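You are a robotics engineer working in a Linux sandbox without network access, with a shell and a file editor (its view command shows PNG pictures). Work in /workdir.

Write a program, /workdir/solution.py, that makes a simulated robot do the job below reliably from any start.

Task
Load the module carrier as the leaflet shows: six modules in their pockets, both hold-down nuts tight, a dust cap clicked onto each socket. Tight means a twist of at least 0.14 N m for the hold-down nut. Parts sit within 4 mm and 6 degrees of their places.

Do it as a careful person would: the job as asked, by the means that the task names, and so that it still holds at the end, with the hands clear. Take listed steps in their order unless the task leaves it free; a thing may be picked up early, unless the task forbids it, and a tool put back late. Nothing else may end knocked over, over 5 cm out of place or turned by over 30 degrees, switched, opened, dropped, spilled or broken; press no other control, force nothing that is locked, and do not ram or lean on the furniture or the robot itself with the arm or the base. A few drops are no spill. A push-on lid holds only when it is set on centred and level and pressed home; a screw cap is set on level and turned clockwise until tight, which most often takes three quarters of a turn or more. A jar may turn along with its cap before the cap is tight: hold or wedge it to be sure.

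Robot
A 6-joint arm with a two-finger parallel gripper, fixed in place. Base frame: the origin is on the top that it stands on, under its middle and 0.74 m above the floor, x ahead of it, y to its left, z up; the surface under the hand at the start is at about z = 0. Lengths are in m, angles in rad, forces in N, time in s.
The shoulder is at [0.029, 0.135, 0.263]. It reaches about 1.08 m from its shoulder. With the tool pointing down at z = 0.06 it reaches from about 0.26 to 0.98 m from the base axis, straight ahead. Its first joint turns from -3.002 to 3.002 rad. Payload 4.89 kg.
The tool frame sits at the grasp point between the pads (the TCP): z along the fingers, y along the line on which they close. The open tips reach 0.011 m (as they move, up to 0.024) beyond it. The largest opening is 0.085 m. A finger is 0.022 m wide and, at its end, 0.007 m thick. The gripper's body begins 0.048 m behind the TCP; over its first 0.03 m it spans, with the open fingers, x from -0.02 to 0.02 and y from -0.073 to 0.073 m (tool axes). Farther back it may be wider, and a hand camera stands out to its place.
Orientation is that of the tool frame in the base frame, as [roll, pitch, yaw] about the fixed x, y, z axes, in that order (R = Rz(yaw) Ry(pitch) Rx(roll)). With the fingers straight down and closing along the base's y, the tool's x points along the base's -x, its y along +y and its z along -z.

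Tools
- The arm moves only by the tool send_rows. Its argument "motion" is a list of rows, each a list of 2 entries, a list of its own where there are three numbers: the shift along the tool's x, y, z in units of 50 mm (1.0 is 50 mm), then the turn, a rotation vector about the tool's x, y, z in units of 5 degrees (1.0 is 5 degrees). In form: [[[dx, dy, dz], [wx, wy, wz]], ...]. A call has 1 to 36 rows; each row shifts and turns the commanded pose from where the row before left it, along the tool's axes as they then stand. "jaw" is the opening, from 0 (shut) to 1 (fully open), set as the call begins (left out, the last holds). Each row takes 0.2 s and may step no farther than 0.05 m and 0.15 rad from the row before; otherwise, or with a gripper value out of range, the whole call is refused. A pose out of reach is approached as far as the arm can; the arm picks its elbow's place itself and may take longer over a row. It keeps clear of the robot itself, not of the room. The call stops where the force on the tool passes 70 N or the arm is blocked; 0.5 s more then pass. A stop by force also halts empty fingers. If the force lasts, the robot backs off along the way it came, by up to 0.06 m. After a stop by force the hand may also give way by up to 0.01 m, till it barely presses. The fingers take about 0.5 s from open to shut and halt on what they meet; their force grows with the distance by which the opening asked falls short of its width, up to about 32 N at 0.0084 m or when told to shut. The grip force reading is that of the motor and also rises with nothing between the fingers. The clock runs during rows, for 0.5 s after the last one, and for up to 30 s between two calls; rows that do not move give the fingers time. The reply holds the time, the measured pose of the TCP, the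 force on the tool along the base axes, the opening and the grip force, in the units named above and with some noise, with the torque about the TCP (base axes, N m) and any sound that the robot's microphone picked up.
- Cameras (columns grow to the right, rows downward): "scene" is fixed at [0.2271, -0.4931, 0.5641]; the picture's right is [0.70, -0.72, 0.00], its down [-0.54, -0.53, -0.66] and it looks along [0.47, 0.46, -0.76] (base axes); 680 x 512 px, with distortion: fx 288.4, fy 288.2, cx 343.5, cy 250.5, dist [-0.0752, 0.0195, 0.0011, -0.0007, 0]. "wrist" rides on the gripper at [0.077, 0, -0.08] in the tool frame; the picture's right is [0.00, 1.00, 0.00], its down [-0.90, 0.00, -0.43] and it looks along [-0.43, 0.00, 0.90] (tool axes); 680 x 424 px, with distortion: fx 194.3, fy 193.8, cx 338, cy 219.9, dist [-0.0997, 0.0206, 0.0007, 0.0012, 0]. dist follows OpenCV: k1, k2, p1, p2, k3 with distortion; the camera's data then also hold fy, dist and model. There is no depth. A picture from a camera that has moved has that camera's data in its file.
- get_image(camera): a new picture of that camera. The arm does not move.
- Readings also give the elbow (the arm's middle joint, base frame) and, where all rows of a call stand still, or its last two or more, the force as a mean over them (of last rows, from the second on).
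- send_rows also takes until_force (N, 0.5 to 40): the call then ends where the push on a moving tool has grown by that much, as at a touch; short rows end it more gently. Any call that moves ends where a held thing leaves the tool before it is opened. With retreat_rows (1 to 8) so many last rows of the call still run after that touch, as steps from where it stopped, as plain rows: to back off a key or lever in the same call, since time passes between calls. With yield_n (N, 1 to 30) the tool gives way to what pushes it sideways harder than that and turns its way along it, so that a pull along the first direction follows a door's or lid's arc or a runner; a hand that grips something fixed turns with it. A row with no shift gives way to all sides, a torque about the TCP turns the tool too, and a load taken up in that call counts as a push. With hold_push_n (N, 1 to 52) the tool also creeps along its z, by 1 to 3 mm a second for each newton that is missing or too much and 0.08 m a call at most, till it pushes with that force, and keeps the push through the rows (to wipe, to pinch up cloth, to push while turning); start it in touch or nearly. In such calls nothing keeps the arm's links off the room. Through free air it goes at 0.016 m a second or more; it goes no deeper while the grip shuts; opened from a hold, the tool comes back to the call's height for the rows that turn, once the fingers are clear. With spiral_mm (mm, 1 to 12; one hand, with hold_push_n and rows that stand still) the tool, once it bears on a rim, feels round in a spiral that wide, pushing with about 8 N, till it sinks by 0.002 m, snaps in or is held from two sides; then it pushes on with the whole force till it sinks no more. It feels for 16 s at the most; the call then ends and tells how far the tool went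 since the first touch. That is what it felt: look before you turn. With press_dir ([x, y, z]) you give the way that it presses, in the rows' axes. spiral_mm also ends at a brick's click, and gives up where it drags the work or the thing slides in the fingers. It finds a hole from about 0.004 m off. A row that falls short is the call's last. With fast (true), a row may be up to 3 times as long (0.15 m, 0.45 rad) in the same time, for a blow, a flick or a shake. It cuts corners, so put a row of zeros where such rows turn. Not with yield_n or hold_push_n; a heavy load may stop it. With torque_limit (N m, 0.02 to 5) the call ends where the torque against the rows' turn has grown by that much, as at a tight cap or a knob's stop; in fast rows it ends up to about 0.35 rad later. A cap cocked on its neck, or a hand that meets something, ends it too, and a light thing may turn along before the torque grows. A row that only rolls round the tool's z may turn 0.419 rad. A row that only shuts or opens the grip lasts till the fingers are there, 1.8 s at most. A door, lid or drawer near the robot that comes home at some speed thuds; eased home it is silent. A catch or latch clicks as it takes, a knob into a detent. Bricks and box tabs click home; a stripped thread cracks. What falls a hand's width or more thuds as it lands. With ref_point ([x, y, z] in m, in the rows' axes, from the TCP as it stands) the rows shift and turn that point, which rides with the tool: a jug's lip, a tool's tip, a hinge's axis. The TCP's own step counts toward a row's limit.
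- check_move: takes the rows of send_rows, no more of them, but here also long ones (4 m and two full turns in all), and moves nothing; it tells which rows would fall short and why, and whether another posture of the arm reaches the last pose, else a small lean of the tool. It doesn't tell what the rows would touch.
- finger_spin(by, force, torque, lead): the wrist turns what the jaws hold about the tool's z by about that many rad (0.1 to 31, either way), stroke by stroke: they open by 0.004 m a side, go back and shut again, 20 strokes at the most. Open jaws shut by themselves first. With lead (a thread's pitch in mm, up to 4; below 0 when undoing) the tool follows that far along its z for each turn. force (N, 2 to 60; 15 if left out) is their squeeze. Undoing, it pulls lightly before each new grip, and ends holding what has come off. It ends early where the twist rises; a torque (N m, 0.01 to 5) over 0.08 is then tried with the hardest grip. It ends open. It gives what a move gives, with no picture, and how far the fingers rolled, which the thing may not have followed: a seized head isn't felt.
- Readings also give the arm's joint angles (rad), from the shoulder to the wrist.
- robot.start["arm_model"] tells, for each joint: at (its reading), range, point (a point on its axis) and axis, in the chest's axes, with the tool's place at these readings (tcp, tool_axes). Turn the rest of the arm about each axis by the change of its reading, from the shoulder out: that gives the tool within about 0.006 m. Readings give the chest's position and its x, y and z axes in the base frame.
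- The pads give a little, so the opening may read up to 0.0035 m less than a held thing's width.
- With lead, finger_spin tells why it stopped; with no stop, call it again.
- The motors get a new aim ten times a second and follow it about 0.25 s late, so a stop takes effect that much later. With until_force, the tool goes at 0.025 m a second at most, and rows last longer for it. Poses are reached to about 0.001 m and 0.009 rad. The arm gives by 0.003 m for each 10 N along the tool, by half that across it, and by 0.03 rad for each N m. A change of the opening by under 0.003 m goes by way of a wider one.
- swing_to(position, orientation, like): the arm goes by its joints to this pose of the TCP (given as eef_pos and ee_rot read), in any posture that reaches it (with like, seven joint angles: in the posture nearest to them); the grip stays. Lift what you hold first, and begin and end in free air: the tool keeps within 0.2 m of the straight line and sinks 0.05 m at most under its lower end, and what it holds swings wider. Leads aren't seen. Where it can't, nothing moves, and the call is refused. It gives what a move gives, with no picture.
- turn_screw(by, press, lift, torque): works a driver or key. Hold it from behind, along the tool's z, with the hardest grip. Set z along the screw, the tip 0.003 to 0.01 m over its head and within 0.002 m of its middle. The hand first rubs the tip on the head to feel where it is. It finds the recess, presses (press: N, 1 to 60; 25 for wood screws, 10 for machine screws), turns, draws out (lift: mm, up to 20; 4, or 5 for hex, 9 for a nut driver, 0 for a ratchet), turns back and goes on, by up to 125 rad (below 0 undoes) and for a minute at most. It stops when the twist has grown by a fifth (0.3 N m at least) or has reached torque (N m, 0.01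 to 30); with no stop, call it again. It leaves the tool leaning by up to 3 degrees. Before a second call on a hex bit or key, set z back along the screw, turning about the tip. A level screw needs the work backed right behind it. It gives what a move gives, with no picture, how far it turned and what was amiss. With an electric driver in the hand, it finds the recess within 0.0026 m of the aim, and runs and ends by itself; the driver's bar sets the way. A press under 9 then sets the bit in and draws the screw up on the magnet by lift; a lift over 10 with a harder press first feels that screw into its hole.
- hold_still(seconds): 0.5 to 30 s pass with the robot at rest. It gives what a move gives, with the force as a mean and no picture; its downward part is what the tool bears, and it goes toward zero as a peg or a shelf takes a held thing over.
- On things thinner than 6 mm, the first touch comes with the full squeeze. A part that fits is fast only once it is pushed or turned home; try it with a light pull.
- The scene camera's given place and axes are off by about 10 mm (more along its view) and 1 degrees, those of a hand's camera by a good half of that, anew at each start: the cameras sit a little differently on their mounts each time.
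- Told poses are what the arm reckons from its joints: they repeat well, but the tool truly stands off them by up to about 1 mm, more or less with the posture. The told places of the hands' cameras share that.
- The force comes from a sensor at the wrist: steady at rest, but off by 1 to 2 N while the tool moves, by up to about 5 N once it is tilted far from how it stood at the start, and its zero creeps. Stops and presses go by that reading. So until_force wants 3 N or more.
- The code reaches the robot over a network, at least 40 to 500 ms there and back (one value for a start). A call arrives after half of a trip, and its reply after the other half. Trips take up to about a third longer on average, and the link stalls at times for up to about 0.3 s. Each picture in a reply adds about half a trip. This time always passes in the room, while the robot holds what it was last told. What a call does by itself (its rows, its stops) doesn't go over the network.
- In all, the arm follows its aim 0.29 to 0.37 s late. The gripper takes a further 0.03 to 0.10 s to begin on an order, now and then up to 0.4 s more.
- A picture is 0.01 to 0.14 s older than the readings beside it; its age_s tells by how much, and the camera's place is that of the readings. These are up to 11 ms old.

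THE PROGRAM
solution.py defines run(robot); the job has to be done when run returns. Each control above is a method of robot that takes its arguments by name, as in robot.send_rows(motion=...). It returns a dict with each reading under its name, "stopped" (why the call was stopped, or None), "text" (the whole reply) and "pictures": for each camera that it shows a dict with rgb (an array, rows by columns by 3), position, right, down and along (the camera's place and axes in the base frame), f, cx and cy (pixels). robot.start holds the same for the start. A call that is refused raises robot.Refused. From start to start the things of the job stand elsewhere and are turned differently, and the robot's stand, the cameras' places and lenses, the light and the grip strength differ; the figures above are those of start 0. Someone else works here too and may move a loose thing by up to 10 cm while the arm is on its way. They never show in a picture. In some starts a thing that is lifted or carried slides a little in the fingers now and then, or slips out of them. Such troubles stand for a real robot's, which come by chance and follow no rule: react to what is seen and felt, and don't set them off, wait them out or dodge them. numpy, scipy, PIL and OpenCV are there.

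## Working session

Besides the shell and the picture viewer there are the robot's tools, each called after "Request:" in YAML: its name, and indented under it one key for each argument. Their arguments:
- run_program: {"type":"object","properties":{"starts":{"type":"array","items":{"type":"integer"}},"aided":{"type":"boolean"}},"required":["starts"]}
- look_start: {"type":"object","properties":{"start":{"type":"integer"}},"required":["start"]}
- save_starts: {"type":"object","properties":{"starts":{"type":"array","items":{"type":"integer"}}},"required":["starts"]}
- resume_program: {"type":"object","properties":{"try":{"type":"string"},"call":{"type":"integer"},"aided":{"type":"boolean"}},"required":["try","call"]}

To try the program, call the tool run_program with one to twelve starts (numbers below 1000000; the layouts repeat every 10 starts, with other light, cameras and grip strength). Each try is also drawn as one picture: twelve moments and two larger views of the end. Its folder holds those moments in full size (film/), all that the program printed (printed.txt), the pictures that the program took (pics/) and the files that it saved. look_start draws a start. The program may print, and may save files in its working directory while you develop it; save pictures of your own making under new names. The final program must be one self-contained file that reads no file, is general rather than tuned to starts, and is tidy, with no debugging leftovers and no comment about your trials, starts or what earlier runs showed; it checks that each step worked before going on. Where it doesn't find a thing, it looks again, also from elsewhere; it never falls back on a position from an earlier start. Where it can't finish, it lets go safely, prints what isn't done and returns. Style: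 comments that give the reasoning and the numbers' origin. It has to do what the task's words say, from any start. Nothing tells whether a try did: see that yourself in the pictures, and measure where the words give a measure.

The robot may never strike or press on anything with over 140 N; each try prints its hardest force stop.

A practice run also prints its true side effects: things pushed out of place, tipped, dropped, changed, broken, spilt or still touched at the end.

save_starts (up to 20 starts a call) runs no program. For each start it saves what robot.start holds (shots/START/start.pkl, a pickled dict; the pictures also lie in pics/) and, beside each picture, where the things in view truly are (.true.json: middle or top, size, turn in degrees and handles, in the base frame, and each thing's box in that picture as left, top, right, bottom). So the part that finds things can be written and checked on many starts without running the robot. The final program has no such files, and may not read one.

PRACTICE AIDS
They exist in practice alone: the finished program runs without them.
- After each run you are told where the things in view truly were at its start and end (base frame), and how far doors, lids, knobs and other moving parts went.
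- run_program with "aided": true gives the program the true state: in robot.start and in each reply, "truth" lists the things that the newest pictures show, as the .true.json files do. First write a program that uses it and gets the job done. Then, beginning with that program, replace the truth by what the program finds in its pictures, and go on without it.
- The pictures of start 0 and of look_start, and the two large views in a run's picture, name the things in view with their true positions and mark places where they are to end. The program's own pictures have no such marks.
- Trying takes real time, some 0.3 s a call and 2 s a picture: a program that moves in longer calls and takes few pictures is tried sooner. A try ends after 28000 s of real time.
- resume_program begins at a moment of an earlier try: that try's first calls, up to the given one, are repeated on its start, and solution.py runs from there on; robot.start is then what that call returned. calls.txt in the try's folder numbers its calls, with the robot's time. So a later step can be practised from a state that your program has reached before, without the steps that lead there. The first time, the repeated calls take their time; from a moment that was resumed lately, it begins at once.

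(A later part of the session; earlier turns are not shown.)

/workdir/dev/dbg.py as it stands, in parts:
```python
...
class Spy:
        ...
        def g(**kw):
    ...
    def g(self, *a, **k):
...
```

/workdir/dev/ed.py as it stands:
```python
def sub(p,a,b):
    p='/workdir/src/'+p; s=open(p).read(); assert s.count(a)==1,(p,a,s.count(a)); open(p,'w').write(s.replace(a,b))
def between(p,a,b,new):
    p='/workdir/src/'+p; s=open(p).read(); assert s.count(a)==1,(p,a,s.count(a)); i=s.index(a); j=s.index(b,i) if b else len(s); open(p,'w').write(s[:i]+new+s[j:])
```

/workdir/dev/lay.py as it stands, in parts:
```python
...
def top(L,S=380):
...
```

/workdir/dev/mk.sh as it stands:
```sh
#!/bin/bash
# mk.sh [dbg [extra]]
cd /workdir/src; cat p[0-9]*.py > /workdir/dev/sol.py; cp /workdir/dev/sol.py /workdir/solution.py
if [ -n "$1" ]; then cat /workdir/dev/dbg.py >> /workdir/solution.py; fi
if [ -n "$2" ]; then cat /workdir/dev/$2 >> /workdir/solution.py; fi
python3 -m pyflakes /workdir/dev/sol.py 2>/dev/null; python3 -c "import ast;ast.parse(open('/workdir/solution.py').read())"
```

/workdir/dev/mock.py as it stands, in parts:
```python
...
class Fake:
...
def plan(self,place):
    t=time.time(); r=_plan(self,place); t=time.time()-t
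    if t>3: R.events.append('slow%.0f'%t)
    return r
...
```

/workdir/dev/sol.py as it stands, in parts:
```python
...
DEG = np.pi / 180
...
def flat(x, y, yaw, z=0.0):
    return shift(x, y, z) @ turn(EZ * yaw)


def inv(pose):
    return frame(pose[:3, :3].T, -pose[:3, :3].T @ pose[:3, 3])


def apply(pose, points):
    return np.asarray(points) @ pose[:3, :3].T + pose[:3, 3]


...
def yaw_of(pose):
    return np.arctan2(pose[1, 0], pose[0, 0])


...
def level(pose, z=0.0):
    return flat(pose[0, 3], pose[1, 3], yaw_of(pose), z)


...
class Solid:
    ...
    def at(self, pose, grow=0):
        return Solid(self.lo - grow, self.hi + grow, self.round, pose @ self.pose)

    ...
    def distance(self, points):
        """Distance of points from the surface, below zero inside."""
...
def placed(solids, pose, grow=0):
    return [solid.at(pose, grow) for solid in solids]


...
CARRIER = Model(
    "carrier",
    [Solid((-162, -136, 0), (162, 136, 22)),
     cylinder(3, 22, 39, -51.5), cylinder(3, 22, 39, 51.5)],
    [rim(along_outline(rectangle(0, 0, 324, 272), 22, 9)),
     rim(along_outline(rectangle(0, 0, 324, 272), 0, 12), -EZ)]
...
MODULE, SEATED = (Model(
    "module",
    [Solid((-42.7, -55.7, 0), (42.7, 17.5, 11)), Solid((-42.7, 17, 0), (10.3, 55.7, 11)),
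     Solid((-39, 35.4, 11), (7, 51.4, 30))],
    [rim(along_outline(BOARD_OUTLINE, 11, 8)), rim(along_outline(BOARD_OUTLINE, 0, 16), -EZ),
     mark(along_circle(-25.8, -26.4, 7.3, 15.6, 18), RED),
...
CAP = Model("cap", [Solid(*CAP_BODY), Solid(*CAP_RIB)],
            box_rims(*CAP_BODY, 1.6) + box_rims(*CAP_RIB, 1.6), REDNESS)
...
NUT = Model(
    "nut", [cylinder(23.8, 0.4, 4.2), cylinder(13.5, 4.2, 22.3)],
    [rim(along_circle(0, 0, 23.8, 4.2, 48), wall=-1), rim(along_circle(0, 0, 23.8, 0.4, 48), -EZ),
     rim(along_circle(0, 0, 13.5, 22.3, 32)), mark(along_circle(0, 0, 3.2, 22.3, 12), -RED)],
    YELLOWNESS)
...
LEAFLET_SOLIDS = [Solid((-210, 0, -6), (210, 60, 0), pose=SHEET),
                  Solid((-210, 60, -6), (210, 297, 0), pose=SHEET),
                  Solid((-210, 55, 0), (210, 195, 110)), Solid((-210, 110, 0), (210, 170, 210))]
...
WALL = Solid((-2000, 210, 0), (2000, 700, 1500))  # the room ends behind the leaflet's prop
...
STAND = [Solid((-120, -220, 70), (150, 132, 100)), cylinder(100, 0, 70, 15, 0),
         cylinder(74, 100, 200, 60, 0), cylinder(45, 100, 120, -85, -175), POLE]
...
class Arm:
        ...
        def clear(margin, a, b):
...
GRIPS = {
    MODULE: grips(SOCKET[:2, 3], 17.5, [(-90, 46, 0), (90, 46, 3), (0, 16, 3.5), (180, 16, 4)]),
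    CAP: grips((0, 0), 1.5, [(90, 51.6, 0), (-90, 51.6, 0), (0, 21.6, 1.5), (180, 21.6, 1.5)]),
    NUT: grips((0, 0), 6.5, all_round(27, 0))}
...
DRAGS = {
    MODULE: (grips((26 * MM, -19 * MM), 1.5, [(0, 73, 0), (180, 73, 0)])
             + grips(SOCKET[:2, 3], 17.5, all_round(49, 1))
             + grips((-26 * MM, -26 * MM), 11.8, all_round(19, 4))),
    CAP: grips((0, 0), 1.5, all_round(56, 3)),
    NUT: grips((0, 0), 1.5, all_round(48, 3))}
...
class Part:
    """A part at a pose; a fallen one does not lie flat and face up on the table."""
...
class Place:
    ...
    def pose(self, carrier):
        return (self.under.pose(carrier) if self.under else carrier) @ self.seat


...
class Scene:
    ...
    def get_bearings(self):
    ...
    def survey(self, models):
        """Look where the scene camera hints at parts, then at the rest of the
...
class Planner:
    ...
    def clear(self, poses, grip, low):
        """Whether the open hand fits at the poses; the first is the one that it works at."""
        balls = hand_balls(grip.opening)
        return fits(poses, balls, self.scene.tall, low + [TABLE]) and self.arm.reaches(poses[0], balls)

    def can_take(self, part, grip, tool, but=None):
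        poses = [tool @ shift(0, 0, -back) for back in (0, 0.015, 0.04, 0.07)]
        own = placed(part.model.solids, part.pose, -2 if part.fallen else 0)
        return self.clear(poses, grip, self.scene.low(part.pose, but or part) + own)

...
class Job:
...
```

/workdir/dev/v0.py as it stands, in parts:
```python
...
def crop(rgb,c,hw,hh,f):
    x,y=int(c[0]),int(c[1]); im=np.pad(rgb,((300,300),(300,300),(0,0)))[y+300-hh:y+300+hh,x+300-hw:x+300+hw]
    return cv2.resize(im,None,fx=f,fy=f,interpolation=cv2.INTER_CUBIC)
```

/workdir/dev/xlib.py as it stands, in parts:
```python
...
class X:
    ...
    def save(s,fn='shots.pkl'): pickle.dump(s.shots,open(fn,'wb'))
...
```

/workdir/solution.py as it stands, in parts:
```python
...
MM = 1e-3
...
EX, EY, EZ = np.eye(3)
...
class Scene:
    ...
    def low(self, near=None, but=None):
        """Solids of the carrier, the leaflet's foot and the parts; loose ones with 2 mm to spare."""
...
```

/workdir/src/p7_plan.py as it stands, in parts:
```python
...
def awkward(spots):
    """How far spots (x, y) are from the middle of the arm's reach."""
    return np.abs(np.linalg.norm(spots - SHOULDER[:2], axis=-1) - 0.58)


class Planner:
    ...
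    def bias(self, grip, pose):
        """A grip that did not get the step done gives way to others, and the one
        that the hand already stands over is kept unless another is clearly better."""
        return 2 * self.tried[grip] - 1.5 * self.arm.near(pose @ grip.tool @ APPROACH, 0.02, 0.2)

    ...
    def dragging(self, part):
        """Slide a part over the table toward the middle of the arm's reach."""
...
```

```bash
cd /workdir; sed -n 160,207p src/p2_models.py; cat dev/lay.py; sed -n 1,200p dev/mock.py; ls dev
```

```text
    "nut", [cylinder(23.8, 0.4, 4.2), cylinder(13.5, 4.2, 22.3)],
    [rim(along_circle(0, 0, 23.8, 4.2, 48), wall=-1), rim(along_circle(0, 0, 23.8, 0.4, 48), -EZ),
     rim(along_circle(0, 0, 13.5, 22.3, 32)), mark(along_circle(0, 0, 3.2, 22.3, 12), -RED)],
    YELLOWNESS)

# Turns about its x axis in which a small part can come to rest: on a face, or on two edges.
RESTS = {CAP: (0, 90, 130, 180), NUT: (0, 120, 180)}

# The leaflet: an A3 sheet that leans back by 27 degrees on a prop; its frame
# is in the middle of its lower edge. The patches are its title and drawings.
SHEET = turn(EX * 63 * DEG)
LEAFLET_SOLIDS = [Solid((-210, 0, -6), (210, 60, 0), pose=SHEET),
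                  Solid((-210, 60, -6), (210, 297, 0), pose=SHEET),
                  Solid((-210, 55, 0), (210, 195, 110)), Solid((-210, 110, 0), (210, 170, 210))]
LEAFLET_LOOKS = pattern(14, 203, 140, [
    (x, y - 148, w, h, 0, shade) for x, y, w, h, shade in [
        (0, 148, 420, 297, 1.0), (-69, 283, 242, 18, 0.6), (-148, 191, 76, 50, 0.25),
        (-48, 190, 76, 50, 0.55), (52, 188, 76, 50, 0.5), (151, 186, 76, 50, 0.6),
        (-152, 53, 76, 50, 0.6), (-27, 72, 112, 74, 0.3), (125, 63, 122, 104, 0.3)]],
    pose=SHEET @ shift(0, 148 * MM, 0))
WALL = Solid((-2000, 210, 0), (2000, 700, 1500))  # the room ends behind the leaflet's prop

# The robot's own stand: plate, the column under it, the arm's foot on it, and
# the pole at its corner.
POLE = cylinder(28, 100, 1200, -85, -175)
STAND = [Solid((-120, -220, 70), (150, 132, 100)), cylinder(100, 0, 70, 15, 0),
         cylinder(74, 100, 200, 60, 0), cylinder(45, 100, 120, -85, -175), POLE]

# The hand camera's nominal pose in the tool frame, as the task tells it.
MOUNT = frame(np.array([(0, 1, 0), (-0.9026, 0, -0.4305), (-0.4305, 0, 0.9026)]).T,
              (0.0769, 0, -0.0801))


def tip_reach(opening):
    """How far the tips stand beyond the TCP: they swing on 57 mm links,
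    from 11 mm when fully open to 24 mm when shut."""
    return np.sqrt(0.057 ** 2 - (opening / 2 - 0.0062) ** 2) - 0.0327


def hand_solids(opening):
    """Pads, finger backs, links and palm in the tool frame: what hides things."""
    w, tip = opening / 2 / MM, tip_reach(opening) / MM
    solids = [Solid((-30, -75, -140), (22, 75, -48))]
    for s in (1, -1):
        solids += [Solid((-11, s * w, tip - 38), (11, s * (w + 7.5), tip - 1)),
                   Solid((-8, s * (w + 7), tip - 38), (8, s * (w + 15), tip - 7)),
                   Solid((-20, s * (w + 2), -50), (17, s * (w + 35), tip - 39))]
    return solids
from rp import *
KEY={'tested control module':MODULE,'dust cap':CAP,'hold-down nut':NUT}
def layout(k):
    T={}
    for f in (f'../shots/{k}/pics/000_scene.true.json',f'../shots/{k}/pics/000_wrist.true.json',f'../shots/{k+10}/pics/000_scene.true.json',f'../shots/{k+10}/pics/000_wrist.true.json'):
        for t in json.load(open(f))['things']: T[(t['name'],round(t['centre'][0],2),round(t['centre'][1],2))]=t
    L=dict(parts=[])
    for t in T.values():
        p=flat(*t['centre'][:2],t['yaw']*DEG)
        if t['name']=='module carrier': L['carrier']=p
        elif t['name']=='leaflet': L['leaflet']=p@shift(0,-0.0965,0)
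        elif t['name'] in KEY:
            if all(apart(p,q)>0.02 for _,q in L['parts']): L['parts'].append((KEY[t['name']],p))
    if 'leaflet' not in L: L['leaflet']=L['carrier']@(shift(-0.014,0.165,0) if k!=7 else flat(0.355,0.03,-90*DEG)); L['noleaf']=1
    return L
def top(L,S=380):
    im=np.full((int(1.5*S),int(1.5*S),3),255,np.uint8)
    def px(P): return np.int32(np.c_[(0.75-P[:,1])*S,(1.25-P[:,0])*S])
    def sol(s,c):
        if s.round: P=np.array([(np.cos(a)*s.half[0],np.sin(a)*s.half[0],0) for a in np.linspace(0,6.28,20)])+s.middle
        else: P=np.array([(x,y,z) for x in(-1,1) for y in(-1,1) for z in (-1,1)])*s.half+s.middle
        cv2.polylines(im,[cv2.convexHull(px(apply(s.pose,P)))],True,c,1,cv2.LINE_AA)
    for s in STAND: sol(s,(0,0,0))
    for r in (0.26,0.98): sol(cylinder(r*1e3,0,1),(180,180,180))
    for s in placed(CARRIER.solids,L['carrier'])+placed(LEAFLET_SOLIDS,L['leaflet']): sol(s,(0,0,200))
    for m,p in L['parts']:
        for s in placed(m.solids,p): sol(s,{MODULE:(0,130,0),CAP:(255,0,0),NUT:(200,160,0)}[m])
    return im
if __name__=='__main__':
    ims=[]
    for k in range(10):
        L=layout(k); print(k,len(L['parts']),L['carrier'][:2,3],yaw_of(L['carrier'])/DEG,O(offset(L['carrier'],L['leaflet'])),'noleaf' in L); ims.append(top(L)[20:470])
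    G(ims,4,'/workdir/pics/a.png')
"""Kinematic mock: true vision replaced by truth. python mock.py seed..."""
import sys, time, traceback
from lay import *
import sol
class Refused(Exception): pass
class Thing:
    def __init__(s,m,p): s.model=m; s.pose=p; s.place=None; s.z=0
class Fake:
    Refused=Refused
    def __init__(s,k,seed,pmove=0,pdrop=0,verbose=0):
        s.L=layout(k); s.rng=np.random.default_rng(seed); s.things=[Thing(m,p) for m,p in s.L['parts']]
        s.carrier=s.L['carrier']; s.tool=shift(.3885,.2126,.2538)@turn(EZ*np.pi)@DOWN; s.op=.085; s.held=None; s.n=0; s.clock=0; s.pmove=pmove; s.pdrop=pdrop
        s.events=[]; s.threaded=None; s.start=s.reply(); s.npic=0
    def reply(s,**k): return dict(dict(eef_pos=s.tool[:3,3].tolist(),ee_rot=Rotation.from_matrix(s.tool[:3,:3]).as_euler('xyz').tolist(),opening=s.op,stopped=None,text='',clock=s.clock),**k)
    def get_image(s,camera):
        s.npic+=1; s.clock+=.5
        p=s.tool@MOUNT if camera=='wrist' else frame(np.array([(.7,-.72,0),(-.54,-.53,-.66),(.47,.46,-.76)]).T,(.2271,-.4931,.5641))
        w=camera=='wrist'
        return dict(pictures={camera:dict(rgb=np.full((424 if w else 512,680,3),100,np.uint8),position=p[:3,3],right=p[:3,0],down=p[:3,1],along=p[:3,2],f=194 if w else 288,cx=340,cy=220 if w else 250)})
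    def check_move(s,motion): return {}
    def support(s,t,pose):
        c=inv(s.carrier)@pose
        for half in (np.eye(4),turn(EZ*np.pi)):
            if t.model is MODULE and any(apart(half@c,p)<.003 for p in POCKETS): return POCKET_FLOOR
            if t.model is NUT and any(apart(c,p)<.003 for p in STUDS): return min(CARRIER_TOP+NUT_START,pose[2,3]) if s.threaded is t else CARRIER_TOP+NUT_START
        if t.model is CAP and any(o.model is MODULE and apart(o.pose@CAP_SEAT,pose)<.003 for o in s.things): return .028
        return 0
    def send_rows(s,motion,jaw=None,until_force=None,**k):
        assert 1<=len(motion)<=36
        s.clock+=.7; heard=None
        if jaw is not None:
            assert 0<=jaw<=1
            shut=jaw==0 or (len(motion)==1 and jaw*.085<s.op-.015); s.asked=jaw*.085
            if shut and not s.held:
                s.op=jaw*.085
                tip=apply(s.tool,EZ*.02)
                for t in s.things:
                    if min(x.distance(tip) for x in placed(t.model.solids,t.pose))<.011 :
                        G=[g for g in GRIPS[t.model]+DRAGS[t.model]]
                        if t.model is NUT: s.op=.027
                        else:
                            g=min(G,key=lambda g:min(np.linalg.norm(offset(t.pose@q@g.tool,s.tool)*(1,1,1,.05,.05,.05)) for q in SAME[t.model])); s.op=g.width
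                        s.held=t; s.rel=inv(s.tool)@t.pose; s.threaded=t if t.pose[2,3]>.02 else None
            elif not shut:
                s.op=jaw*.085
                if s.held:
                    t=s.held; s.held=None; z=s.support(t,t.pose); t.pose=level(t.pose,z)
        if 'torque_limit' in k:
            assert len(motion)<36 or True
            t=s.threaded=s.held; assert t.model is NUT
            for r in motion:
                d=np.r_[np.array(r[0])*.05,np.array(r[1])*5*DEG]
                if np.linalg.norm(d[:3])>.05 or np.linalg.norm(d[3:])>.15: raise Refused('step')
                s.tool=s.tool@nudge(d); s.clock+=.2
                z=min(t.pose[2,3]-d[5]*LEAD,CARRIER_TOP+NUT_START); t.pose=level(t.pose,max(z,CARRIER_TOP+.0003)); s.rel=inv(s.tool)@t.pose
                if z<CARRIER_TOP+.0003:
                    if s.rng.random()<POP/2:
                        m=[o for o in s.things if o.model is MODULE][s.rng.integers(6)]; m.pose=s.free(m,m.pose,.1); s.events.append('POP')
                    return s.reply(stopped='the torque grew')
            s.events.append('stroke%d'%len(motion))
            return s.reply()
        for r in motion:
            d=np.r_[np.array(r[0])*.05,np.array(r[1])*5*DEG]
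            if np.linalg.norm(d[:3])>.05 or np.linalg.norm(d[3:])>.15: raise Refused('step')
            s.tool=s.tool@nudge(d); s.clock+=.2
            j=Postures([stance(s.tool)])
            if np.abs(j.tools[0]-s.tool).max()>1e-4 or j.joints[0,2]<1e-3: s.events.append('UNREACH')
            hb=hand_balls(s.op); c=apply(s.tool,hb[:,:3])
            for t in s.things:
                if t is not s.held and np.linalg.norm(t.pose[:3,3]-s.tool[:3,3])<.2 and min((x.distance(c)-hb[:,3]).min() for x in placed(t.model.solids,t.pose))<-.002: s.events.append('HIT %s %d'%(t.model.name,s.clock))
            if s.held:
                t=s.held; t.pose=s.tool@s.rel; z=s.support(t,t.pose); low=t.model.lowest(t.pose)-t.model.lowest(np.eye(4))
                if low<z-1e-4:
                    if not until_force: s.events.append('RAM %s %.4f'%(t.model.name,low-z))
                    s.tool=shift(0,0,z-low)@s.tool; t.pose=s.tool@s.rel
                    return s.reply(stopped='force',heard='snap' if t.model is CAP and z>0 else None)
                if low>.03 and s.rng.random()<s.pdrop:
                    s.held=None; s.op=s.asked; p=s.free(t,t.pose,.05); t.pose=p; s.events.append('drop '+t.model.name); return s.reply(stopped='left')
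        if not s.held and len(motion)>6 and s.rng.random()<s.pmove:
            loose=[t for t in s.things if t.pose[2,3]<.001]
            if loose:
                t=min(loose,key=lambda t:apart(t.pose,s.tool))
                if s.tool[2,3]>.06: t.pose=s.free(t,t.pose,.1); s.events.append('move '+t.model.name)
        return s.reply()
    def free(s,t,pose,r):
        for i in range(3000):
            p=flat(*(pose[:2,3]+s.rng.uniform(-1,1,2)*r*(.7+i/500)),yaw_of(pose)+s.rng.uniform(-.3,.3)); P=apply(p,t.model.hull)
            S=placed(CARRIER.solids,s.carrier)+placed(LEAFLET_SOLIDS,s.L['leaflet'])+[WALL.at(s.L['leaflet'])]+STAND+[x for o in s.things if o is not t for x in placed(o.model.solids,o.pose)]
            if min(x.distance(P).min() for x in S)>.006: return p
    def finger_spin(s,**k):
        s.clock+=160
        t=min(s.things,key=lambda t:apart(t.pose,s.tool)); assert t.model is NUT
        if k['by']<0:
            s.tool=shift(0,0,.012)@s.tool; t.pose=shift(0,0,.012)@t.pose; s.held=t; s.rel=inv(s.tool)@t.pose; s.op=.027; s.events.append('undo'); return s.reply(stopped='it has come off its thread and is still held')
        if s.rng.random()<POP:
            m=[o for o in s.things if o.model is MODULE][s.rng.integers(6)]; m.pose=s.free(m,m.pose,.1); s.events.append('POP')
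        t.pose=level(t.pose,CARRIER_TOP+.0007); s.op=.038
        return s.reply(stopped='the twist rose')
R=None; import os; POP=float(os.environ.get('POP',0))
def vis(view,p,screens=()): return view.shows(apply(p,EZ*.02)[None],screens).all()
def fit(view,model,guess,spread=LYING,screens=(),doubt=0):
    if model is CARRIER: C=[R.carrier,R.carrier@turn(EZ*np.pi)]
    else: C=[t.pose@q for t in R.things if t.model.name==model.name for q in SAME[t.model]]
    if model is NUT: C=[frame(guess[:3,:3],c[:3,3]) for c in C]
    c=min(C,key=lambda c:np.linalg.norm(offset(guess,c)*(1,1,1,.05,.05,.05)))
    ok=np.linalg.norm(offset(guess,c)*(1,1,1,.05,.05,.05))<.01 and view.shows(apply(c,model.hull)).mean()>.3
    return (c,.9) if ok else (guess,.1)
def candidates(view,model,centre,half,rise,screens):
    return [level(t.pose,rise) for t in R.things if t.model is model and np.abs(t.pose[:2,3]-centre).max()<half and vis(view,t.pose,screens) and np.linalg.norm(t.pose[:3,3]-view.eye)<(.5 if view.rgb.shape[0]==424 else 1.1)]
def find(views,looks,*a,**k): return (R.L['leaflet'] if looks is LEAFLET_LOOKS else (R.carrier if not a or np.shape(a[0])!=(4,4) or np.cos(yaw_of(a[0])-yaw_of(R.carrier))>0 else R.carrier@turn(EZ*np.pi))),.8
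sol.fit=fit; sol.candidates=candidates; sol.find_large=find; sol.find_near=find; sol.calibrate=lambda v,c,s:(np.zeros(6),c)
_plan=Planner.plan
def plan(self,place):
    t=time.time(); r=_plan(self,place); t=time.time()-t
    if t>3: R.events.append('slow%.0f'%t)
    return r
Planner.plan=plan
for n in ('take','rearrange'):
    def w(n=n,f=getattr(Job,n)):
        def g(self,p):
            if p.action!='put' or p.grip.lean: R.events.append('%s:%s%d'%(p.action,p.part.model.name[0],round(p.grip.lean/DEG)))
            return f(self,p)
        setattr(Job,n,g)
    w()
def go(k,seed=0,**kw):
    global R
    R=Fake(k,seed,**kw); t=time.time()
    try: run(R)
    except Exception: traceback.print_exc()
    print('##',k,seed,len(R.things),'clock %.0f pics %d cpu %.0f'%(R.clock,R.npic,time.time()-t),' '.join(dict.fromkeys(R.events)),flush=True)
if __name__=='__main__':
    pm,pd=float(sys.argv[1]),float(sys.argv[2])
    for a in sys.argv[3:]: go(int(a)%10,int(a),pmove=pm,pdrop=pd)
dbg.py
e1.py
e2.py
e3.py
e4.py
e5.py
e6.py
ed.py
exp.py
fit0.py
fit1.py
inject.py
lay.py
mk.sh
mock.py
pop.py
rp.py
sol.py
sol_old.py
strokes.py
t1.py
t10.py
t11.py
t12.py
t13.py
t14.py
t15.py
t16.py
t17.py
t18.py
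t19.py
t2.py
t20.py
t21.py
t22.py
t23.py
t24.py
t25.py
t26.py
t27.py
t28.py
t29.py
t3.py
t4.py
t5.py
t6.py
t7.py
t8.py
t9.py
tight.py
v0.py
x1.py
xlib.py
```

```bash
cd /workdir; python3 -c "
from PIL import Image
import glob
fs=sorted(glob.glob('runs/036_start124/film/*'))
print(fs)
im=Image.open('runs/036_start124/pics/022_scene.png').crop((130,200,400,420)).resize((1080,880),Image.LANCZOS); im.save('/tmp/a.png')
"; grep -n "notice" runs/036_start124/log.txt | head -20
```

```text
['runs/036_start124/film/00_0s.png', 'runs/036_start124/film/01_15s.png', 'runs/036_start124/film/02_44s.png', 'runs/036_start124/film/03_77s.png', 'runs/036_start124/film/04_106s.png', 'runs/036_start124/film/05_128s.png', 'runs/036_start124/film/06_162s.png', 'runs/036_start124/film/07_193s.png', 'runs/036_start124/film/08_230s.png', 'runs/036_start124/film/09_278s.png', 'runs/036_start124/film/10_327s.png', 'runs/036_start124/film/11_369s.png']
6: 16   44 p8 notice n [1.6s]
7: 16   44 p8 notice cccmmn [2.7s]
8: 16   44 p8 notice cccmmn [2.5s]
9: 16   44 p8 notice cccmmmn [3.2s]
10: 19   72 p10 notice cccmmmmmmn [3.8s]
11: 23   87 p11 notice cccmmmmmmmn [2.4s]
12: 25   95 p12 notice ccccccmmmmmmmnn [2.1s]
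15: 28  112 p13 notice ccccccmmmmmmnn 
17: 30  121 p14 notice ccccccmmmmmmnn 
30: 46  153 p19 notice ccccccmmmmmnn 
43: 62  186 p24 notice ccccccmmmmnn 
56: 79  217 p29 notice ccccccmmmnn [1.5s]
69: 98  256 p34 notice ccccccmmnn 
82:122  297 p39 notice ccccccmnn 
85:130  305 p40 notice ccccccmnn 
88:138  313 p41 notice ccccccmnn 
91:146  322 p42 notice ccccccmnn 
94:154  330 p43 notice ccccccmnn 
97:162  339 p44 notice ccccccmnn 
100:170  347 p45 notice ccccccmnn 
```

```bash
cd /workdir/dev; cat rp.py | head -30; cat dbg.py | head -80; cat > y1.py <<'E'
import mock, sys
from mock import *
def setup(k, pose, seed=0):
    R=mock.R=Fake(k,seed)
    job=Job(R); sc=job.scene
    sc.get_bearings(); sc.survey([MODULE,NUT,CAP])
    mods=[p for p in sc.loose if p.model is MODULE]
    for p in mods: sc.loose.remove(p)
    for pl in sc.places[:5]: pl.filled=True
    part=Part(MODULE,pose); sc.loose.append(part)
    return R,job,part
if __name__=='__main__':
    R,job,part=setup(4,flat(.484,.384,-162*DEG))
    print('leaflet',R.L['leaflet'][:2,3],yaw_of(R.L['leaflet'])/DEG, 'part in leaflet frame', (inv(R.L['leaflet'])@part.pose)[:3,3], yaw_of(inv(R.L['leaflet'])@part.pose)/DEG)
    P=job.planner
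    for name,G in (('grips',GRIPS),('drags',DRAGS)):
        print(name,[(round(g.width*1e3),round(g.lean/DEG),round(yaw_of(g.tool)/DEG)) for g in G[MODULE] if P.can_take(part,g,part.pose@g.tool)])
    try: print(P.plan(job.scene.places[5]))
    except Trouble as t: print(t)
    L=dict(R.L); L['parts']=[(MODULE,part.pose)]
    cv2.imwrite('/tmp/a.png',top(L,700))
E
python3 y1.py
```

```text
import os; os.environ['OMP_NUM_THREADS']='1'
from sol import *
import glob,json
from v0 import grid as G, crop
np.set_printoptions(precision=2,suppress=True,linewidth=200)
def pics(run): 
    d=(glob.glob(f'../runs/{run:03d}_*')[0] if isinstance(run,int) else '../runs/%03d_start%d'%run)
    return sorted((f for f in glob.glob(d+'/pics/*.png') if not os.path.basename(f).startswith('000')),key=lambda f:int(os.path.basename(f).split('_')[0]))
def view(run,k,opening=0.085,m=np.zeros(6)):
    f=pics(run)[k-1]; j=json.load(open(f[:-4]+'.json')); j['rgb']=cv2.imread(f)[...,::-1]
    v=View(j,opening if 'wrist' in f else None,np.array(m)*1e-3); v.raw=j['rgb']; return v
def draw(v,items,f=2,screens=(),im=None):
    if im is None: im=cv2.resize(np.clip(v.rgb*1.2,0,255).astype(np.uint8),None,fx=f,fy=f,interpolation=cv2.INTER_CUBIC)
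    for model,pose in items:
        use,found,normal,w=find_edges(v,model,pose,2,screens)
        px=v.project(apply(pose,model.point[use]))
        for p,q,n,ww in zip(px,found,normal,w):
            ok=ww>0 and abs((q-p)@n)<0.8
            cv2.circle(im,tuple(np.round(((p+.5)*f-.5)*16).astype(int)),20,(0,0,255) if ok else (255,0,255),-1,cv2.LINE_AA,4)
    return im
def O(o): return str(np.r_[o[:3] * 1e3, o[3:] / DEG])

def mount(run):
    import re
    l=[l for l in open('../runs/%03d_start%d/log.txt'%run) if 'calibrate [' in l][0]
    return [float(x) for x in re.search(r'\[(.*?)\]',l).group(1).split()]


# ---- development tracing (not part of the final program)
import time, traceback
np.set_printoptions(precision=1, suppress=True, linewidth=250)
class Spy:
    def __init__(s, r): s.r = r; s.start = r.start; s.Refused = r.Refused; s.truth = []; s.n = 0; s.clock = 0; s.pic = 0
    def __getattr__(s, k):
        f = getattr(s.r, k)
        def g(**kw):
            r = f(**kw); s.n += 1; s.last = r
            if 'truth' in r and k == 'get_image': s.truth = r['truth']
            if k == 'get_image': s.pic += 1
            s.clock = r.get('clock', s.clock)
            if 'torque_limit' in kw: log('    stroke', len(kw['motion']), r['eef_pos'], r['ft_force'], r['wrist_torque'][2], 'j', r['joint angles'][-1], r['opening'], str(r['stopped'])[:40], r.get('heard', ''))
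            elif k == 'finger_spin' or 'spiral_mm' in kw or 'hold_push_n' in kw: log('   ', k, ' | '.join(l for l in r['text'].split('\n') if not l.startswith(('chest', 'elbow', 'joint', 'clock', 'ee_rot'))))
            elif r.get('stopped') or r.get('heard'): log('   stop', str(r.get('stopped'))[:60], r.get('heard', ''), r.get('ft_force'))
            return r
        return g
LOG = open('log.txt', 'w')
def log(*a): print('%3d %4.0f p%d' % (SPY.n, SPY.clock, SPY.pic), *a, file=LOG, flush=True)
def P(p): return '(%.4f %.4f %.4f y%.1f t%.1f)' % (*p[:3, 3], yaw_of(p) / DEG, tilt_of(p) / DEG)
def O(o): return str(np.r_[o[:3] * 1e3, o[3:] / DEG])
MID = {'module': 0.015, 'cap': 0.0107, 'nut': 0.0113, 'carrier': 0.02}
def truth(model, pose):
    key = {'module': 'control', 'cap': 'cap', 'nut': 'nut', 'carrier': 'carrier'}[model.name]
    c = apply(pose, EZ * MID[model.name]); T = [a for a in SPY.truth if key in a['name']]
    if not T: return ''
    a = min(T, key=lambda a: np.linalg.norm(c - a['centre'])); per = {'module': 360, 'nut': 1e-3}.get(model.name, 180)
    return 'err %s yaw %.1f truetilt %s' % ((c - a['centre']) * 1e3, (yaw_of(pose) / DEG - a['yaw'] + per / 2) % per - per / 2, a['tilt'])
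def trace(cls, name, after):
    if not hasattr(cls, name): return
    f = getattr(cls, name)
    def g(self, *a, **k):
        t = time.process_time()
        try: r = f(self, *a, **k)
        except Trouble as e:
            if not getattr(e, 'seen', 0): log('!!', name, e); e.seen = 1
            raise
        m = after(self, r, *a, **k); t = time.process_time() - t
        if m is not None: log(name, m, '[%.1fs]' % t if t > 1.5 else '')
        return r
    setattr(cls, name, g)
def G(g): return 'w%.0f lean%.0f h%.0f' % (g.width * 1e3, g.lean / DEG, np.arctan2(-g.tool[0, 1], g.tool[1, 1]) / DEG)
SC = []
_bf = best_fit
def best_fit(*a, **k):
    r = _bf(*a, **k); SC.append(r); return r
trace(Scene, 'find_carrier', lambda s, r: P(s.carrier) + ' %.2f' % SC[-1][1])
trace(Scene, 'find_leaflet', lambda s, r, v: P(r @ shift(0, .0965, 0)) + ' views %d' % len(v))
trace(Scene, 'stand_leaflet', lambda s, r, p: P(p @ shift(0, .0965, 0)))
trace(Scene, 'calibrate', lambda s, r: '%s %s %s' % (s.mount_error * 1e3, P(s.carrier), truth(CARRIER, s.carrier)))
def L(p): return p.model.name[0] + ('F' if p.fallen else '') + '(%.3f %.3f)' % tuple(p.pose[:2, 3])
trace(Scene, 'notice', lambda s, r, *a: ''.join(sorted(p.model.name[0] for p in s.loose)) + ' '.join([''] + ['FALLEN ' + P(p.pose) + truth(p.model, p.pose) for p in s.loose if p.fallen]))
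trace(Scene, 'survey', lambda s, r, *a: ' '.join(map(L, s.loose)))
trace(Scene, 'track_carrier', lambda s, r, *a: P(s.carrier) + ' %.2f' % SC[-1][1])
trace(Planner, 'plan', lambda s, r, *a: '%s %s %s %s %s %s' % (r.action, r.part.model.name, P(r.part.pose), G(r.grip), 'goal ' + P(r.goal) if r.action != 'put' else '', truth(r.part.model, r.part.pose)))
trace(Job, 'take', lambda s, r, p: 'held-nominal %s %.2f op %.4f' % (O(offset(inv(p.grip.tool), s.held.pose)), SC[-1][1], s.arm.opening))
trace(Job, 'check_hold', lambda s, r, v: '%s held-nominal %s %s' % (['%.2f' % q[1] for q in SC[-2:]], O(offset(inv(s.held.grip.tool), s.held.pose)), truth(s.held.model, s.arm.tool @ s.held.pose)))
trace(Job, 'lower', lambda s, r, g, m: 'short %.1f xy %s' % (s.short_of(g) * 1e3, O(offset(g, s.arm.tool @ s.held.pose))))
trace(Scene, 'seated', lambda s, r, v, pl, *a, **k: '%s %s %s %.2f %s' % (pl.name, r is not None, O(offset(pl.pose(s.carrier), SC[-1][0])), SC[-1][1], truth(pl.model, SC[-1][0])))
trace(Job, 'step', lambda s, r, pl: '======== %s fastened %s' % (pl.name, pl.fastened))
def TR(): return ' '.join('%s(%.3f %.3f %.3f y%s t%s)' % (a['name'][:6], *a['centre'], a['yaw'], a['tilt']) for a in SPY.truth if a['tilt'] > 3 and a['name'] != 'leaflet')
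for _n in ('recover', 'rearrange', 'set_down', 'tighten', 'take_off', 'review', 'press', 'set_aside', 'find_dropped', 'put', 'approach', 'withdraw'): trace(Job, _n, lambda s, r, *a, n=_n: None if n in ('put', 'approach') else TR())
_follow = Arm.follow
def follow(s, poses, opening=None):
    try: return _follow(s, poses, opening)
    except Trouble: log('   miss', O(offset(poses[-1], s.tool)), 'goal', P(poses[-1]), np.round(stance(poses[-1]), 2).tolist(), 'rows', len(poses), SPY.last['text'].replace('\n', ' | ')[:600]); raise
Arm.follow = follow
trace(Arm, 'travel', lambda s, r, *a, **k: None)
_run = run
def run(robot):
    global SPY
    SPY = Spy(robot)
    try: _run(SPY)
    except Exception: log(traceback.format_exc()); print(traceback.format_exc()[-600:])
    log('end')
leaflet [0.63 0.12] -46.0 part in leaflet frame [-0.29  0.08  0.  ] -116.00000000000001
grips []
drags [(73, 0, 0), (73, 8, 0), (73, -8, 0), (73, 15, 0), (73, -15, 0), (73, -22, 0), (73, -30, 0), (73, 0, 180), (73, 8, 180), (73, -8, 180), (73, 15, 180), (73, 22, 180), (73, 30, 180), (73, 38, 180), (73, 45, -180), (73, 52, -180), (73, 60, -180), (49, 45, 120), (49, 52, 120), (49, 60, 120), (49, -30, -60), (19, 0, 0), (19, -8, 0), (19, -15, 0), (19, -22, 0), (19, -30, 0), (19, 0, 30), (19, -8, 30), (19, -15, 30), (19, -22, 30), (19, -30, 30), (19, 0, 60), (19, -8, 60), (19, 22, 120), (19, 30, 120), (19, 38, 120), (19, 45, 120), (19, 52, 120), (19, 60, 120), (19, 15, 150), (19, 22, 150), (19, 30, 150), (19, 38, 150), (19, 45, 150), (19, 52, 150), (19, 60, 150), (19, 15, 180), (19, 22, 180), (19, 30, 180), (19, 38, 180), (19, 45, -180), (19, 52, -180), (19, 60, -180), (19, 15, -150), (19, 22, -150), (19, 30, -150), (19, 38, -150), (19, 45, -150), (19, 52, -150), (19, 60, -150), (19, 8, -120), (19, 0, -90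), (19, -8, -90), (19, -8, -60), (19, -15, -60), (19, -22, -60), (19, -30, -60), (19, 0, -30), (19, -8, -30), (19, -15, -30), (19, -22, -30), (19, -30, -30)]
no module can be gripped
```

```bash
cd /workdir; dev/mk.sh; cd dev; nproc; cat > y2.py <<'E'
import mock, sys, pickle
from mock import *
from multiprocessing import Pool
def case(args):
    k,seed,n=args
    R=mock.R=Fake(k,seed); job=Job(R); sc=job.scene; sc.get_bearings(); P=job.planner
    rng=np.random.default_rng(1000*k+seed); out=[]
    order=[MODULE,NUT,CAP]
    sc.table+= [t.pose[:2,3] for t in R.things]
    for _ in range(n):
        t=R.things[rng.integers(len(R.things))]
        later=[o for o in R.things if order.index(o.model)>order.index(t.model)]
        S=placed(CARRIER.solids,R.carrier)+placed(LEAFLET_SOLIDS,R.L['leaflet'])+[WALL.at(R.L['leaflet'])]+STAND+[x for o in later for x in placed(o.model.solids,o.pose)]
        for i in range(100):
            a=rng.uniform(0,6.283); r=rng.uniform(.04,.1)
            p=flat(*(t.pose[:2,3]+r*np.array([np.cos(a),np.sin(a)])),yaw_of(t.pose)+rng.uniform(-.6,.6))
            if min(x.distance(apply(p,t.model.hull)).min() for x in S)>.008: break
        else: continue
        places=[pl for pl in sc.places if pl.model is t.model]; place=places[-1]
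        for pl in sc.places: pl.filled=sc.places.index(pl)<sc.places.index(place)
        part=Part(t.model,p); sc.loose=[Part(o.model,o.pose) for o in later]+[part]
        acts=[]; t0=time.time(); P.tried.clear()
        for i in range(6):
            try: plan=P.plan(place)
            except Trouble: acts.append('FAIL'); break
            acts.append(plan.action); P.tried[plan.grip]+=1
            if plan.action=='put': break
            sc.loose.remove(part); part=Part(t.model,level(plan.goal@inv(plan.tool)@part.pose)); sc.loose.append(part)
        else: acts.append('FAIL')
        out.append((k,t.model.name,p,acts,time.time()-t0,(inv(R.L['leaflet'])@p)[:2,3]))
    return out
if __name__=='__main__':
    with Pool(int(sys.argv[3])) as pool: res=sum(pool.map(case,[(k,s,int(sys.argv[2])) for s in range(int(sys.argv[1])) for k in range(10)],1),[])
    import collections
    print(len(res),collections.Counter((r[1],' '.join(r[3])) for r in res).most_common())
    for k,name,p,acts,dt,l in res:
        if acts[-1]=='FAIL': print(k,name,'%.3f %.3f y%.0f'%(*p[:2,3],yaw_of(p)/DEG),'r %.2f'%np.linalg.norm(p[:2,3]),'leaf %.3f %.3f'%tuple(l),acts,'%.0fs'%dt)
E
time timeout 500 python3 y2.py 2 40 $(nproc)
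```

```text
2
800 [(('cap', 'put'), 321), (('module', 'put'), 309), (('nut', 'put'), 129), (('module', 'park put'), 28), (('module', 'drag put'), 5), (('cap', 'FAIL'), 2), (('module', 'FAIL'), 2), (('cap', 'park put'), 2), (('cap', 'drag put'), 1), (('module', 'drag drag put'), 1)]
5 cap 0.632 -0.658 y7 r 0.91 leaf 0.243 0.095 ['FAIL'] 1s
6 module 0.895 0.747 y-63 r 1.17 leaf -0.510 -0.405 ['FAIL'] 1s
6 module 1.067 0.549 y123 r 1.20 leaf -0.501 -0.143 ['FAIL'] 1s
5 cap 0.620 -0.661 y13 r 0.91 leaf 0.246 0.082 ['FAIL'] 1s
real	0m44.614s
user	1m26.843s
sys	0m0.323s
```

```bash
cd /workdir/dev; python3 - <<'E'
from ed import *
between('p7_plan.py','    def dragging(self, part):','        options = [(grip.cost + self.bias(grip, part.pose), grip) for grip in DRAGS','''    def dragging(self, part):
        """Slide a part over the table toward the middle of the arm's reach, and out of the
        0.15 m round tall things where the palm and the camera may lack room."""
        scene = self.scene
        others = scene.low(part.pose, part)
        points = apply(part.pose, part.model.hull)

        def room(step):
            return min(solid.distance(points + step).min() for solid in others + scene.tall + STAND)

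        def cost(step):
            spot = part.middle + step
            crowding = 0.15 - min(solid.distance(spot + 0.08 * EZ) for solid in scene.tall + STAND)
            return awkward(spot[:2]) + 2 * max(crowding, 0)

        steps = [flat(0, 0, k * 15 * DEG)[:3, 0] * length for length in (0.07, 0.035) for k in range(24)]
        steps = [step for step in sorted(steps, key=cost) if cost(step) < cost(0) - 0.015
                 and min(room(step * share) for share in (0.25, 0.5, 0.75, 1)) > min(room(0), 2 * MM) - MM]
''')
E
cd ..; dev/mk.sh; sed -n '/def dragging/,/return None/p' solution.py; cd dev; python3 y1.py | tail -1 | cut -c1-200; time timeout 550 python3 y2.py 6 50 2
```

```text
    def dragging(self, part):
        """Slide a part over the table toward the middle of the arm's reach, and out of the
        0.15 m round tall things where the palm and the camera may lack room."""
        scene = self.scene
        others = scene.low(part.pose, part)
        points = apply(part.pose, part.model.hull)

        def room(step):
            return min(solid.distance(points + step).min() for solid in others + scene.tall + STAND)

        def cost(step):
            spot = part.middle + step
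            crowding = 0.15 - min(solid.distance(spot + 0.08 * EZ) for solid in scene.tall + STAND)
            return awkward(spot[:2]) + 2 * max(crowding, 0)

        steps = [flat(0, 0, k * 15 * DEG)[:3, 0] * length for length in (0.07, 0.035) for k in range(24)]
        steps = [step for step in sorted(steps, key=cost) if cost(step) < cost(0) - 0.015
                 and min(room(step * share) for share in (0.25, 0.5, 0.75, 1)) > min(room(0), 2 * MM) - MM]
        options = [(grip.cost + self.bias(grip, part.pose), grip) for grip in DRAGS[part.model]]
        for grip, in cheapest(options):
            tool = part.pose @ grip.tool
            if steps and self.can_take(part, grip, tool):
                for step in steps:
                    goal = shift(*step) @ tool
                    if self.clear([goal, shift(*step / 2) @ tool, goal @ APPROACH], grip, others):
                        return Plan("drag", part, grip, tool, goal)
        return None
       [ 0.  ,  0.  ,  0.  ,  1.  ]]))
3000 [(('cap', 'put'), 1265), (('module', 'put'), 1109), (('nut', 'put'), 441), (('module', 'park put'), 125), (('module', 'drag put'), 23), (('module', 'FAIL'), 12), (('cap', 'park put'), 8), (('module', 'drag park put'), 8), (('cap', 'drag put'), 4), (('cap', 'FAIL'), 2), (('module', 'drag drag put'), 1), (('cap', 'drag park put'), 1), (('nut', 'park put'), 1)]
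5 cap 0.632 -0.658 y7 r 0.91 leaf 0.243 0.095 ['FAIL'] 1s
6 module 0.895 0.747 y-63 r 1.17 leaf -0.510 -0.405 ['FAIL'] 1s
6 module 1.067 0.549 y123 r 1.20 leaf -0.501 -0.143 ['FAIL'] 1s
5 cap 0.620 -0.661 y13 r 0.91 leaf 0.246 0.082 ['FAIL'] 1s
6 module 0.878 0.751 y-53 r 1.16 leaf -0.500 -0.419 ['FAIL'] 1s
6 module 1.026 0.571 y160 r 1.17 leaf -0.486 -0.187 ['FAIL'] 1s
6 module 1.041 0.507 y143 r 1.16 leaf -0.453 -0.130 ['FAIL'] 1s
6 module 0.869 0.740 y-50 r 1.14 leaf -0.486 -0.417 ['FAIL'] 1s
6 module 1.054 0.496 y166 r 1.16 leaf -0.455 -0.113 ['FAIL'] 1s
6 module 0.994 0.577 y144 r 1.15 leaf -0.467 -0.213 ['FAIL'] 1s
6 module 1.018 0.577 y-180 r 1.17 leaf -0.485 -0.197 ['FAIL'] 1s
6 module 1.030 0.499 y156 r 1.14 leaf -0.440 -0.132 ['FAIL'] 1s
6 module 0.897 0.719 y-83 r 1.15 leaf -0.493 -0.383 ['FAIL'] 1s
6 module 1.056 0.533 y174 r 1.18 leaf -0.482 -0.139 ['FAIL'] 1s
real	2m33.598s
user	5m2.827s
sys	0m0.536s
```

```bash
cd /workdir; cat dev/strokes.py; grep -n -E "stroke|!!|stop |seated (nut|module).*False|track_carrier" runs/036_start126/log.txt | awk -F: '$1>100' | cut -c1-190 | sed -n 1,70p
```

```text
import re,glob,sys,numpy as np
for f in sorted(glob.glob('runs/0[23]*/log.txt'),key=lambda f:(int(f.split('start')[1].split('/')[0])%10,f)):
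    L=open(f).read().split('\n'); groups=[]; cur=None; car=None
    for l in L:
        m=re.search(r'track_carrier \((\S+) (\S+) (\S+) y(\S+)',l)
        if m:
            car=np.array([float(m[1]),float(m[2]),float(m[4])])
            if cur: cur['after']=car; groups.append(cur); cur=None
        m=re.search(r'stroke \d+ \[(.*?)\] \[(.*?)\]',l)
        if m:
            if cur is None: cur=dict(before=car,F=[],P=[])
            cur['P'].append(eval(m[1])); cur['F'].append(eval(m[2]))
    out=[]
    for g in groups[:2]:
        F=np.array(g['F']); d=g['after']-g['before']
        out.append('Fxy max %4.1f mean %3.1f Fz %4.1f..%3.1f move %4.1f mm %4.1f deg'%(np.hypot(F[:,0],F[:,1]).max(),np.hypot(F[:,0],F[:,1]).mean(),F[:,2].min(),F[:,2].max(),np.hypot(*d[:2])*1e3,d[2]))
    if out: print(f[5:-8].ljust(13),' | '.join(out),'POP' if re.search('module . does not show in its p',' '.join(L)) else '')
101:138  309 p44 track_carrier (0.6734 0.2145 0.0005 y-136.9 t0.3) 1.00 
104:140  312 p45 track_carrier (0.6741 0.2144 0.0001 y-136.8 t0.2) 1.00 
117:149  331 p48 track_carrier (0.6741 0.2145 -0.0000 y-137.0 t0.2) 0.86 
119:151  333 p49 track_carrier (0.6743 0.2143 0.0008 y-136.7 t0.3) 0.75 
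120:153  336 p49    stop stopped in row 4: the force on the tool changed by as much a  [-0.1, 0.7, -0.3]
123:157  346 p50 track_carrier (0.6741 0.2144 0.0002 y-136.9 t0.2) 0.96 
125:159  349 p51 track_carrier (0.6744 0.2141 -0.0002 y-136.9 t0.1) 0.93 
126:164  368 p51     stroke 34 [0.7124, 0.2492, 0.0606] [-0.3, 0.0, -0.3] 0.04 j 2.131 0.0252 None 
127:169  388 p51     stroke 34 [0.7121, 0.249, 0.0601] [-0.1, 0.1, 1.0] 0.04 j 2.133 0.0269 None 
128:174  407 p51     stroke 34 [0.7122, 0.2492, 0.0592] [0.0, -0.3, 0.0] 0.03 j 2.14 0.0258 None 
129:179  426 p51     stroke 34 [0.7122, 0.2494, 0.0584] [0.9, 0.6, -0.3] 0.03 j 2.143 0.0258 None 
130:184  445 p51     stroke 34 [0.7116, 0.2498, 0.0576] [0.8, -0.1, 0.0] 0.04 j 2.142 0.0269 None 
131:189  465 p51     stroke 34 [0.7116, 0.2489, 0.0568] [0.5, 0.0, -0.6] 0.04 j 2.138 0.0248 None 
132:194  484 p51     stroke 34 [0.7115, 0.249, 0.056] [-0.2, 0.2, 0.1] 0.04 j 2.145 0.0269 None 
133:199  503 p51     stroke 34 [0.7115, 0.2498, 0.056] [0.2, -0.1, 0.0] 0.03 j 2.133 0.0258 None 
134:204  519 p51     stroke 34 [0.7106, 0.2506, 0.0524] [-1.1, -0.2, 0.3] -0.24 j -0.024 0.0252 stopped in row 19: the torque grew by th 
135:208  530 p51     stroke 30 [0.7132, 0.2533, 0.0568] [-0.3, 1.2, 0.4] -0.09 j -2.147 0.0258 stopped in row 8: the torque grew by the 
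136:211  533 p52 track_carrier (0.6822 0.2112 0.0003 y-130.5 t0.0) 0.72 
140:213  536 p53 track_carrier (0.6825 0.2110 0.0000 y-130.5 t0.1) 0.85 
143:213  536 p53 seated module 3 False [-1.6  1.9  0.1  0.   0.  -0.7] 0.36  
144:213  536 p53 seated module 4 False [ 1.1 -0.3 -0.3  0.  -0.   0.3] 0.34  
149:214  536 p54 track_carrier (0.6825 0.2110 -0.0000 y-130.5 t0.1) 0.85 
150:214  536 p54 seated module 3 False [-1.5  1.9 -0.   0.   0.  -0.5] 0.36  
151:216  542 p55 track_carrier (0.6819 0.2108 0.0002 y-130.5 t0.1) 0.88 
152:216  542 p55 seated module 3 False [-0.6 -0.  -0.4  0.   0.  -1.9] 0.25  
153:216  542 p55 !! step module 3 does not show in its place
157:221  546 p57 track_carrier (0.6824 0.2114 0.0004 y-130.5 t0.1) 0.89 
158:221  546 p57 seated module 4 False [-3.1  1.5 -0.7 -0.  -0.   3. ] 0.31  
159:223  555 p58 track_carrier (0.6827 0.2115 0.0003 y-130.6 t0.1) 0.76 
160:223  555 p58 seated module 4 False [-0.7 -1.6 -0.8  0.1 -0.  -0.5] 0.27  
161:223  555 p58 !! step module 4 does not show in its place
165:230  569 p61 track_carrier (0.6831 0.2111 0.0002 y-130.5 t0.0) 0.75 
167:232  573 p62 track_carrier (0.6825 0.2113 -0.0001 y-130.5 t0.1) 0.80 
168:237  592 p62     stroke 34 [0.7163, 0.2503, 0.0553] [0.3, 0.3, 0.3] -0.03 j -2.36 0.0269 None 
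169:242  612 p62     stroke 34 [0.7164, 0.2502, 0.0559] [-0.6, 0.1, 3.0] -0.02 j -2.368 0.0252 None 
170:247  631 p62     stroke 34 [0.7158, 0.2507, 0.0572] [-0.8, 0.5, 0.5] -0.02 j -2.36 0.0269 None 
171:252  650 p62     stroke 34 [0.7159, 0.2506, 0.0572] [-0.4, 0.3, 1.0] -0.04 j -2.361 0.0265 None 
172:257  670 p62     stroke 34 [0.7159, 0.2504, 0.058] [0.3, 0.2, -0.2] -0.02 j -2.358 0.0258 None 
173:262  689 p62     stroke 34 [0.7158, 0.2506, 0.0587] [-0.6, -0.5, 3.1] -0.03 j -2.368 0.0269 None 
174:267  709 p62     stroke 34 [0.7158, 0.2506, 0.06] [-0.1, 0.7, 0.4] -0.03 j -2.356 0.0248 None 
175:272  728 p62     stroke 34 [0.7158, 0.2505, 0.0603] [-0.8, -0.1, 3.3] -0.03 j -2.365 0.0269 None 
176:277  747 p62     stroke 34 [0.7156, 0.2507, 0.0619] [-0.5, 0.1, 0.8] 0.0 j -2.365 0.0258 None 
177:282  767 p62     stroke 34 [0.7156, 0.2506, 0.0602] [-0.1, -0.3, 0.7] 0.01 j -2.361 0.0265 None 
178:287  786 p62     stroke 34 [0.7155, 0.2504, 0.0609] [-0.3, -0.1, 1.3] 0.0 j -2.36 0.0269 None 
179:292  796 p62    stop stopped in row 8: the force on the tool changed by as much a  [-0.4, 0.6, 1.0]
188:526  888 p64    stop stopped in row 8: the force on the tool changed by as much a  [0.0, -0.4, 0.7]
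198:539  924 p68 track_carrier (0.6821 0.2116 0.0004 y-130.3 t0.1) 0.92 
200:541  926 p69 track_carrier (0.6820 0.2117 0.0002 y-130.3 t0.0) 0.86 
201:543  930 p69    stop stopped in row 6: the force on the tool changed by as much a  [0.0, 0.7, 1.4]
203:546  934 p70 track_carrier (0.6819 0.2118 0.0001 y-130.3 t0.1) 0.94 
211:555  954 p73 track_carrier (0.6816 0.2112 0.0000 y-130.3 t0.1) 0.99 
213:557  956 p74 track_carrier (0.6818 0.2111 0.0003 y-130.3 t0.1) 0.98 
214:559  960 p74    stop stopped in row 6: the force on the tool changed by as much a  [-0.5, 0.6, 1.2]
216:562  964 p75 track_carrier (0.6818 0.2111 0.0003 y-130.4 t0.1) 0.99 
224:571  983 p78 track_carrier (0.6818 0.2115 0.0001 y-130.4 t0.1) 0.94 
226:573  985 p79 track_carrier (0.6814 0.2114 0.0002 y-130.3 t0.1) 0.95 
227:575  988 p79    stop stopped in row 4: the force on the tool changed by as much a  [-0.6, 0.9, 0.8]
229:578  992 p80 track_carrier (0.6816 0.2110 0.0001 y-130.3 t0.1) 0.93 
231:580  995 p81 track_carrier (0.6816 0.2112 -0.0001 y-130.3 t0.1) 0.96 
232:585 1014 p81     stroke 34 [0.7153, 0.2497, 0.0604] [-1.0, 1.0, 0.7] 0.05 j 2.023 0.0269 None 
233:590 1034 p81     stroke 34 [0.7158, 0.2506, 0.0601] [0.5, 0.8, 0.6] 0.03 j 2.023 0.0252 None 
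234:595 1053 p81     stroke 34 [0.7152, 0.2502, 0.0596] [-0.6, 0.6, 0.4] 0.04 j 2.021 0.0269 None 
235:600 1072 p81     stroke 34 [0.715, 0.25, 0.0588] [-0.2, 0.6, 0.3] 0.05 j 2.028 0.0265 None 
236:605 1092 p81     stroke 34 [0.7153, 0.2495, 0.0577] [-0.4, 0.0, 0.1] 0.04 j 2.028 0.0258 None 
237:610 1111 p81     stroke 34 [0.7149, 0.2506, 0.0573] [0.0, 1.0, 0.8] 0.05 j 2.021 0.0269 None 
238:615 1131 p81     stroke 34 [0.7151, 0.2502, 0.0561] [-0.2, 0.4, 0.3] 0.04 j 2.025 0.0252 None 
239:620 1150 p81     stroke 34 [0.7151, 0.2504, 0.0553] [-0.3, 0.6, 0.3] 0.04 j 2.026 0.0269 None 
240:625 1167 p81     stroke 34 [0.7151, 0.2501, 0.0549] [0.1, 1.3, 0.3] -0.23 j 0.314 0.0252 stopped in row 22: the torque grew by th 
241:629 1176 p81     stroke 30 [0.715, 0.2502, 0.0559] [-0.2, 1.0, 0.2] -0.2 j -2.34 0.0269 stopped in row 4: the torque grew by the 
242:632 1180 p82 track_carrier (0.6813 0.2105 -0.0002 y-130.2 t0.0) 0.97 
```

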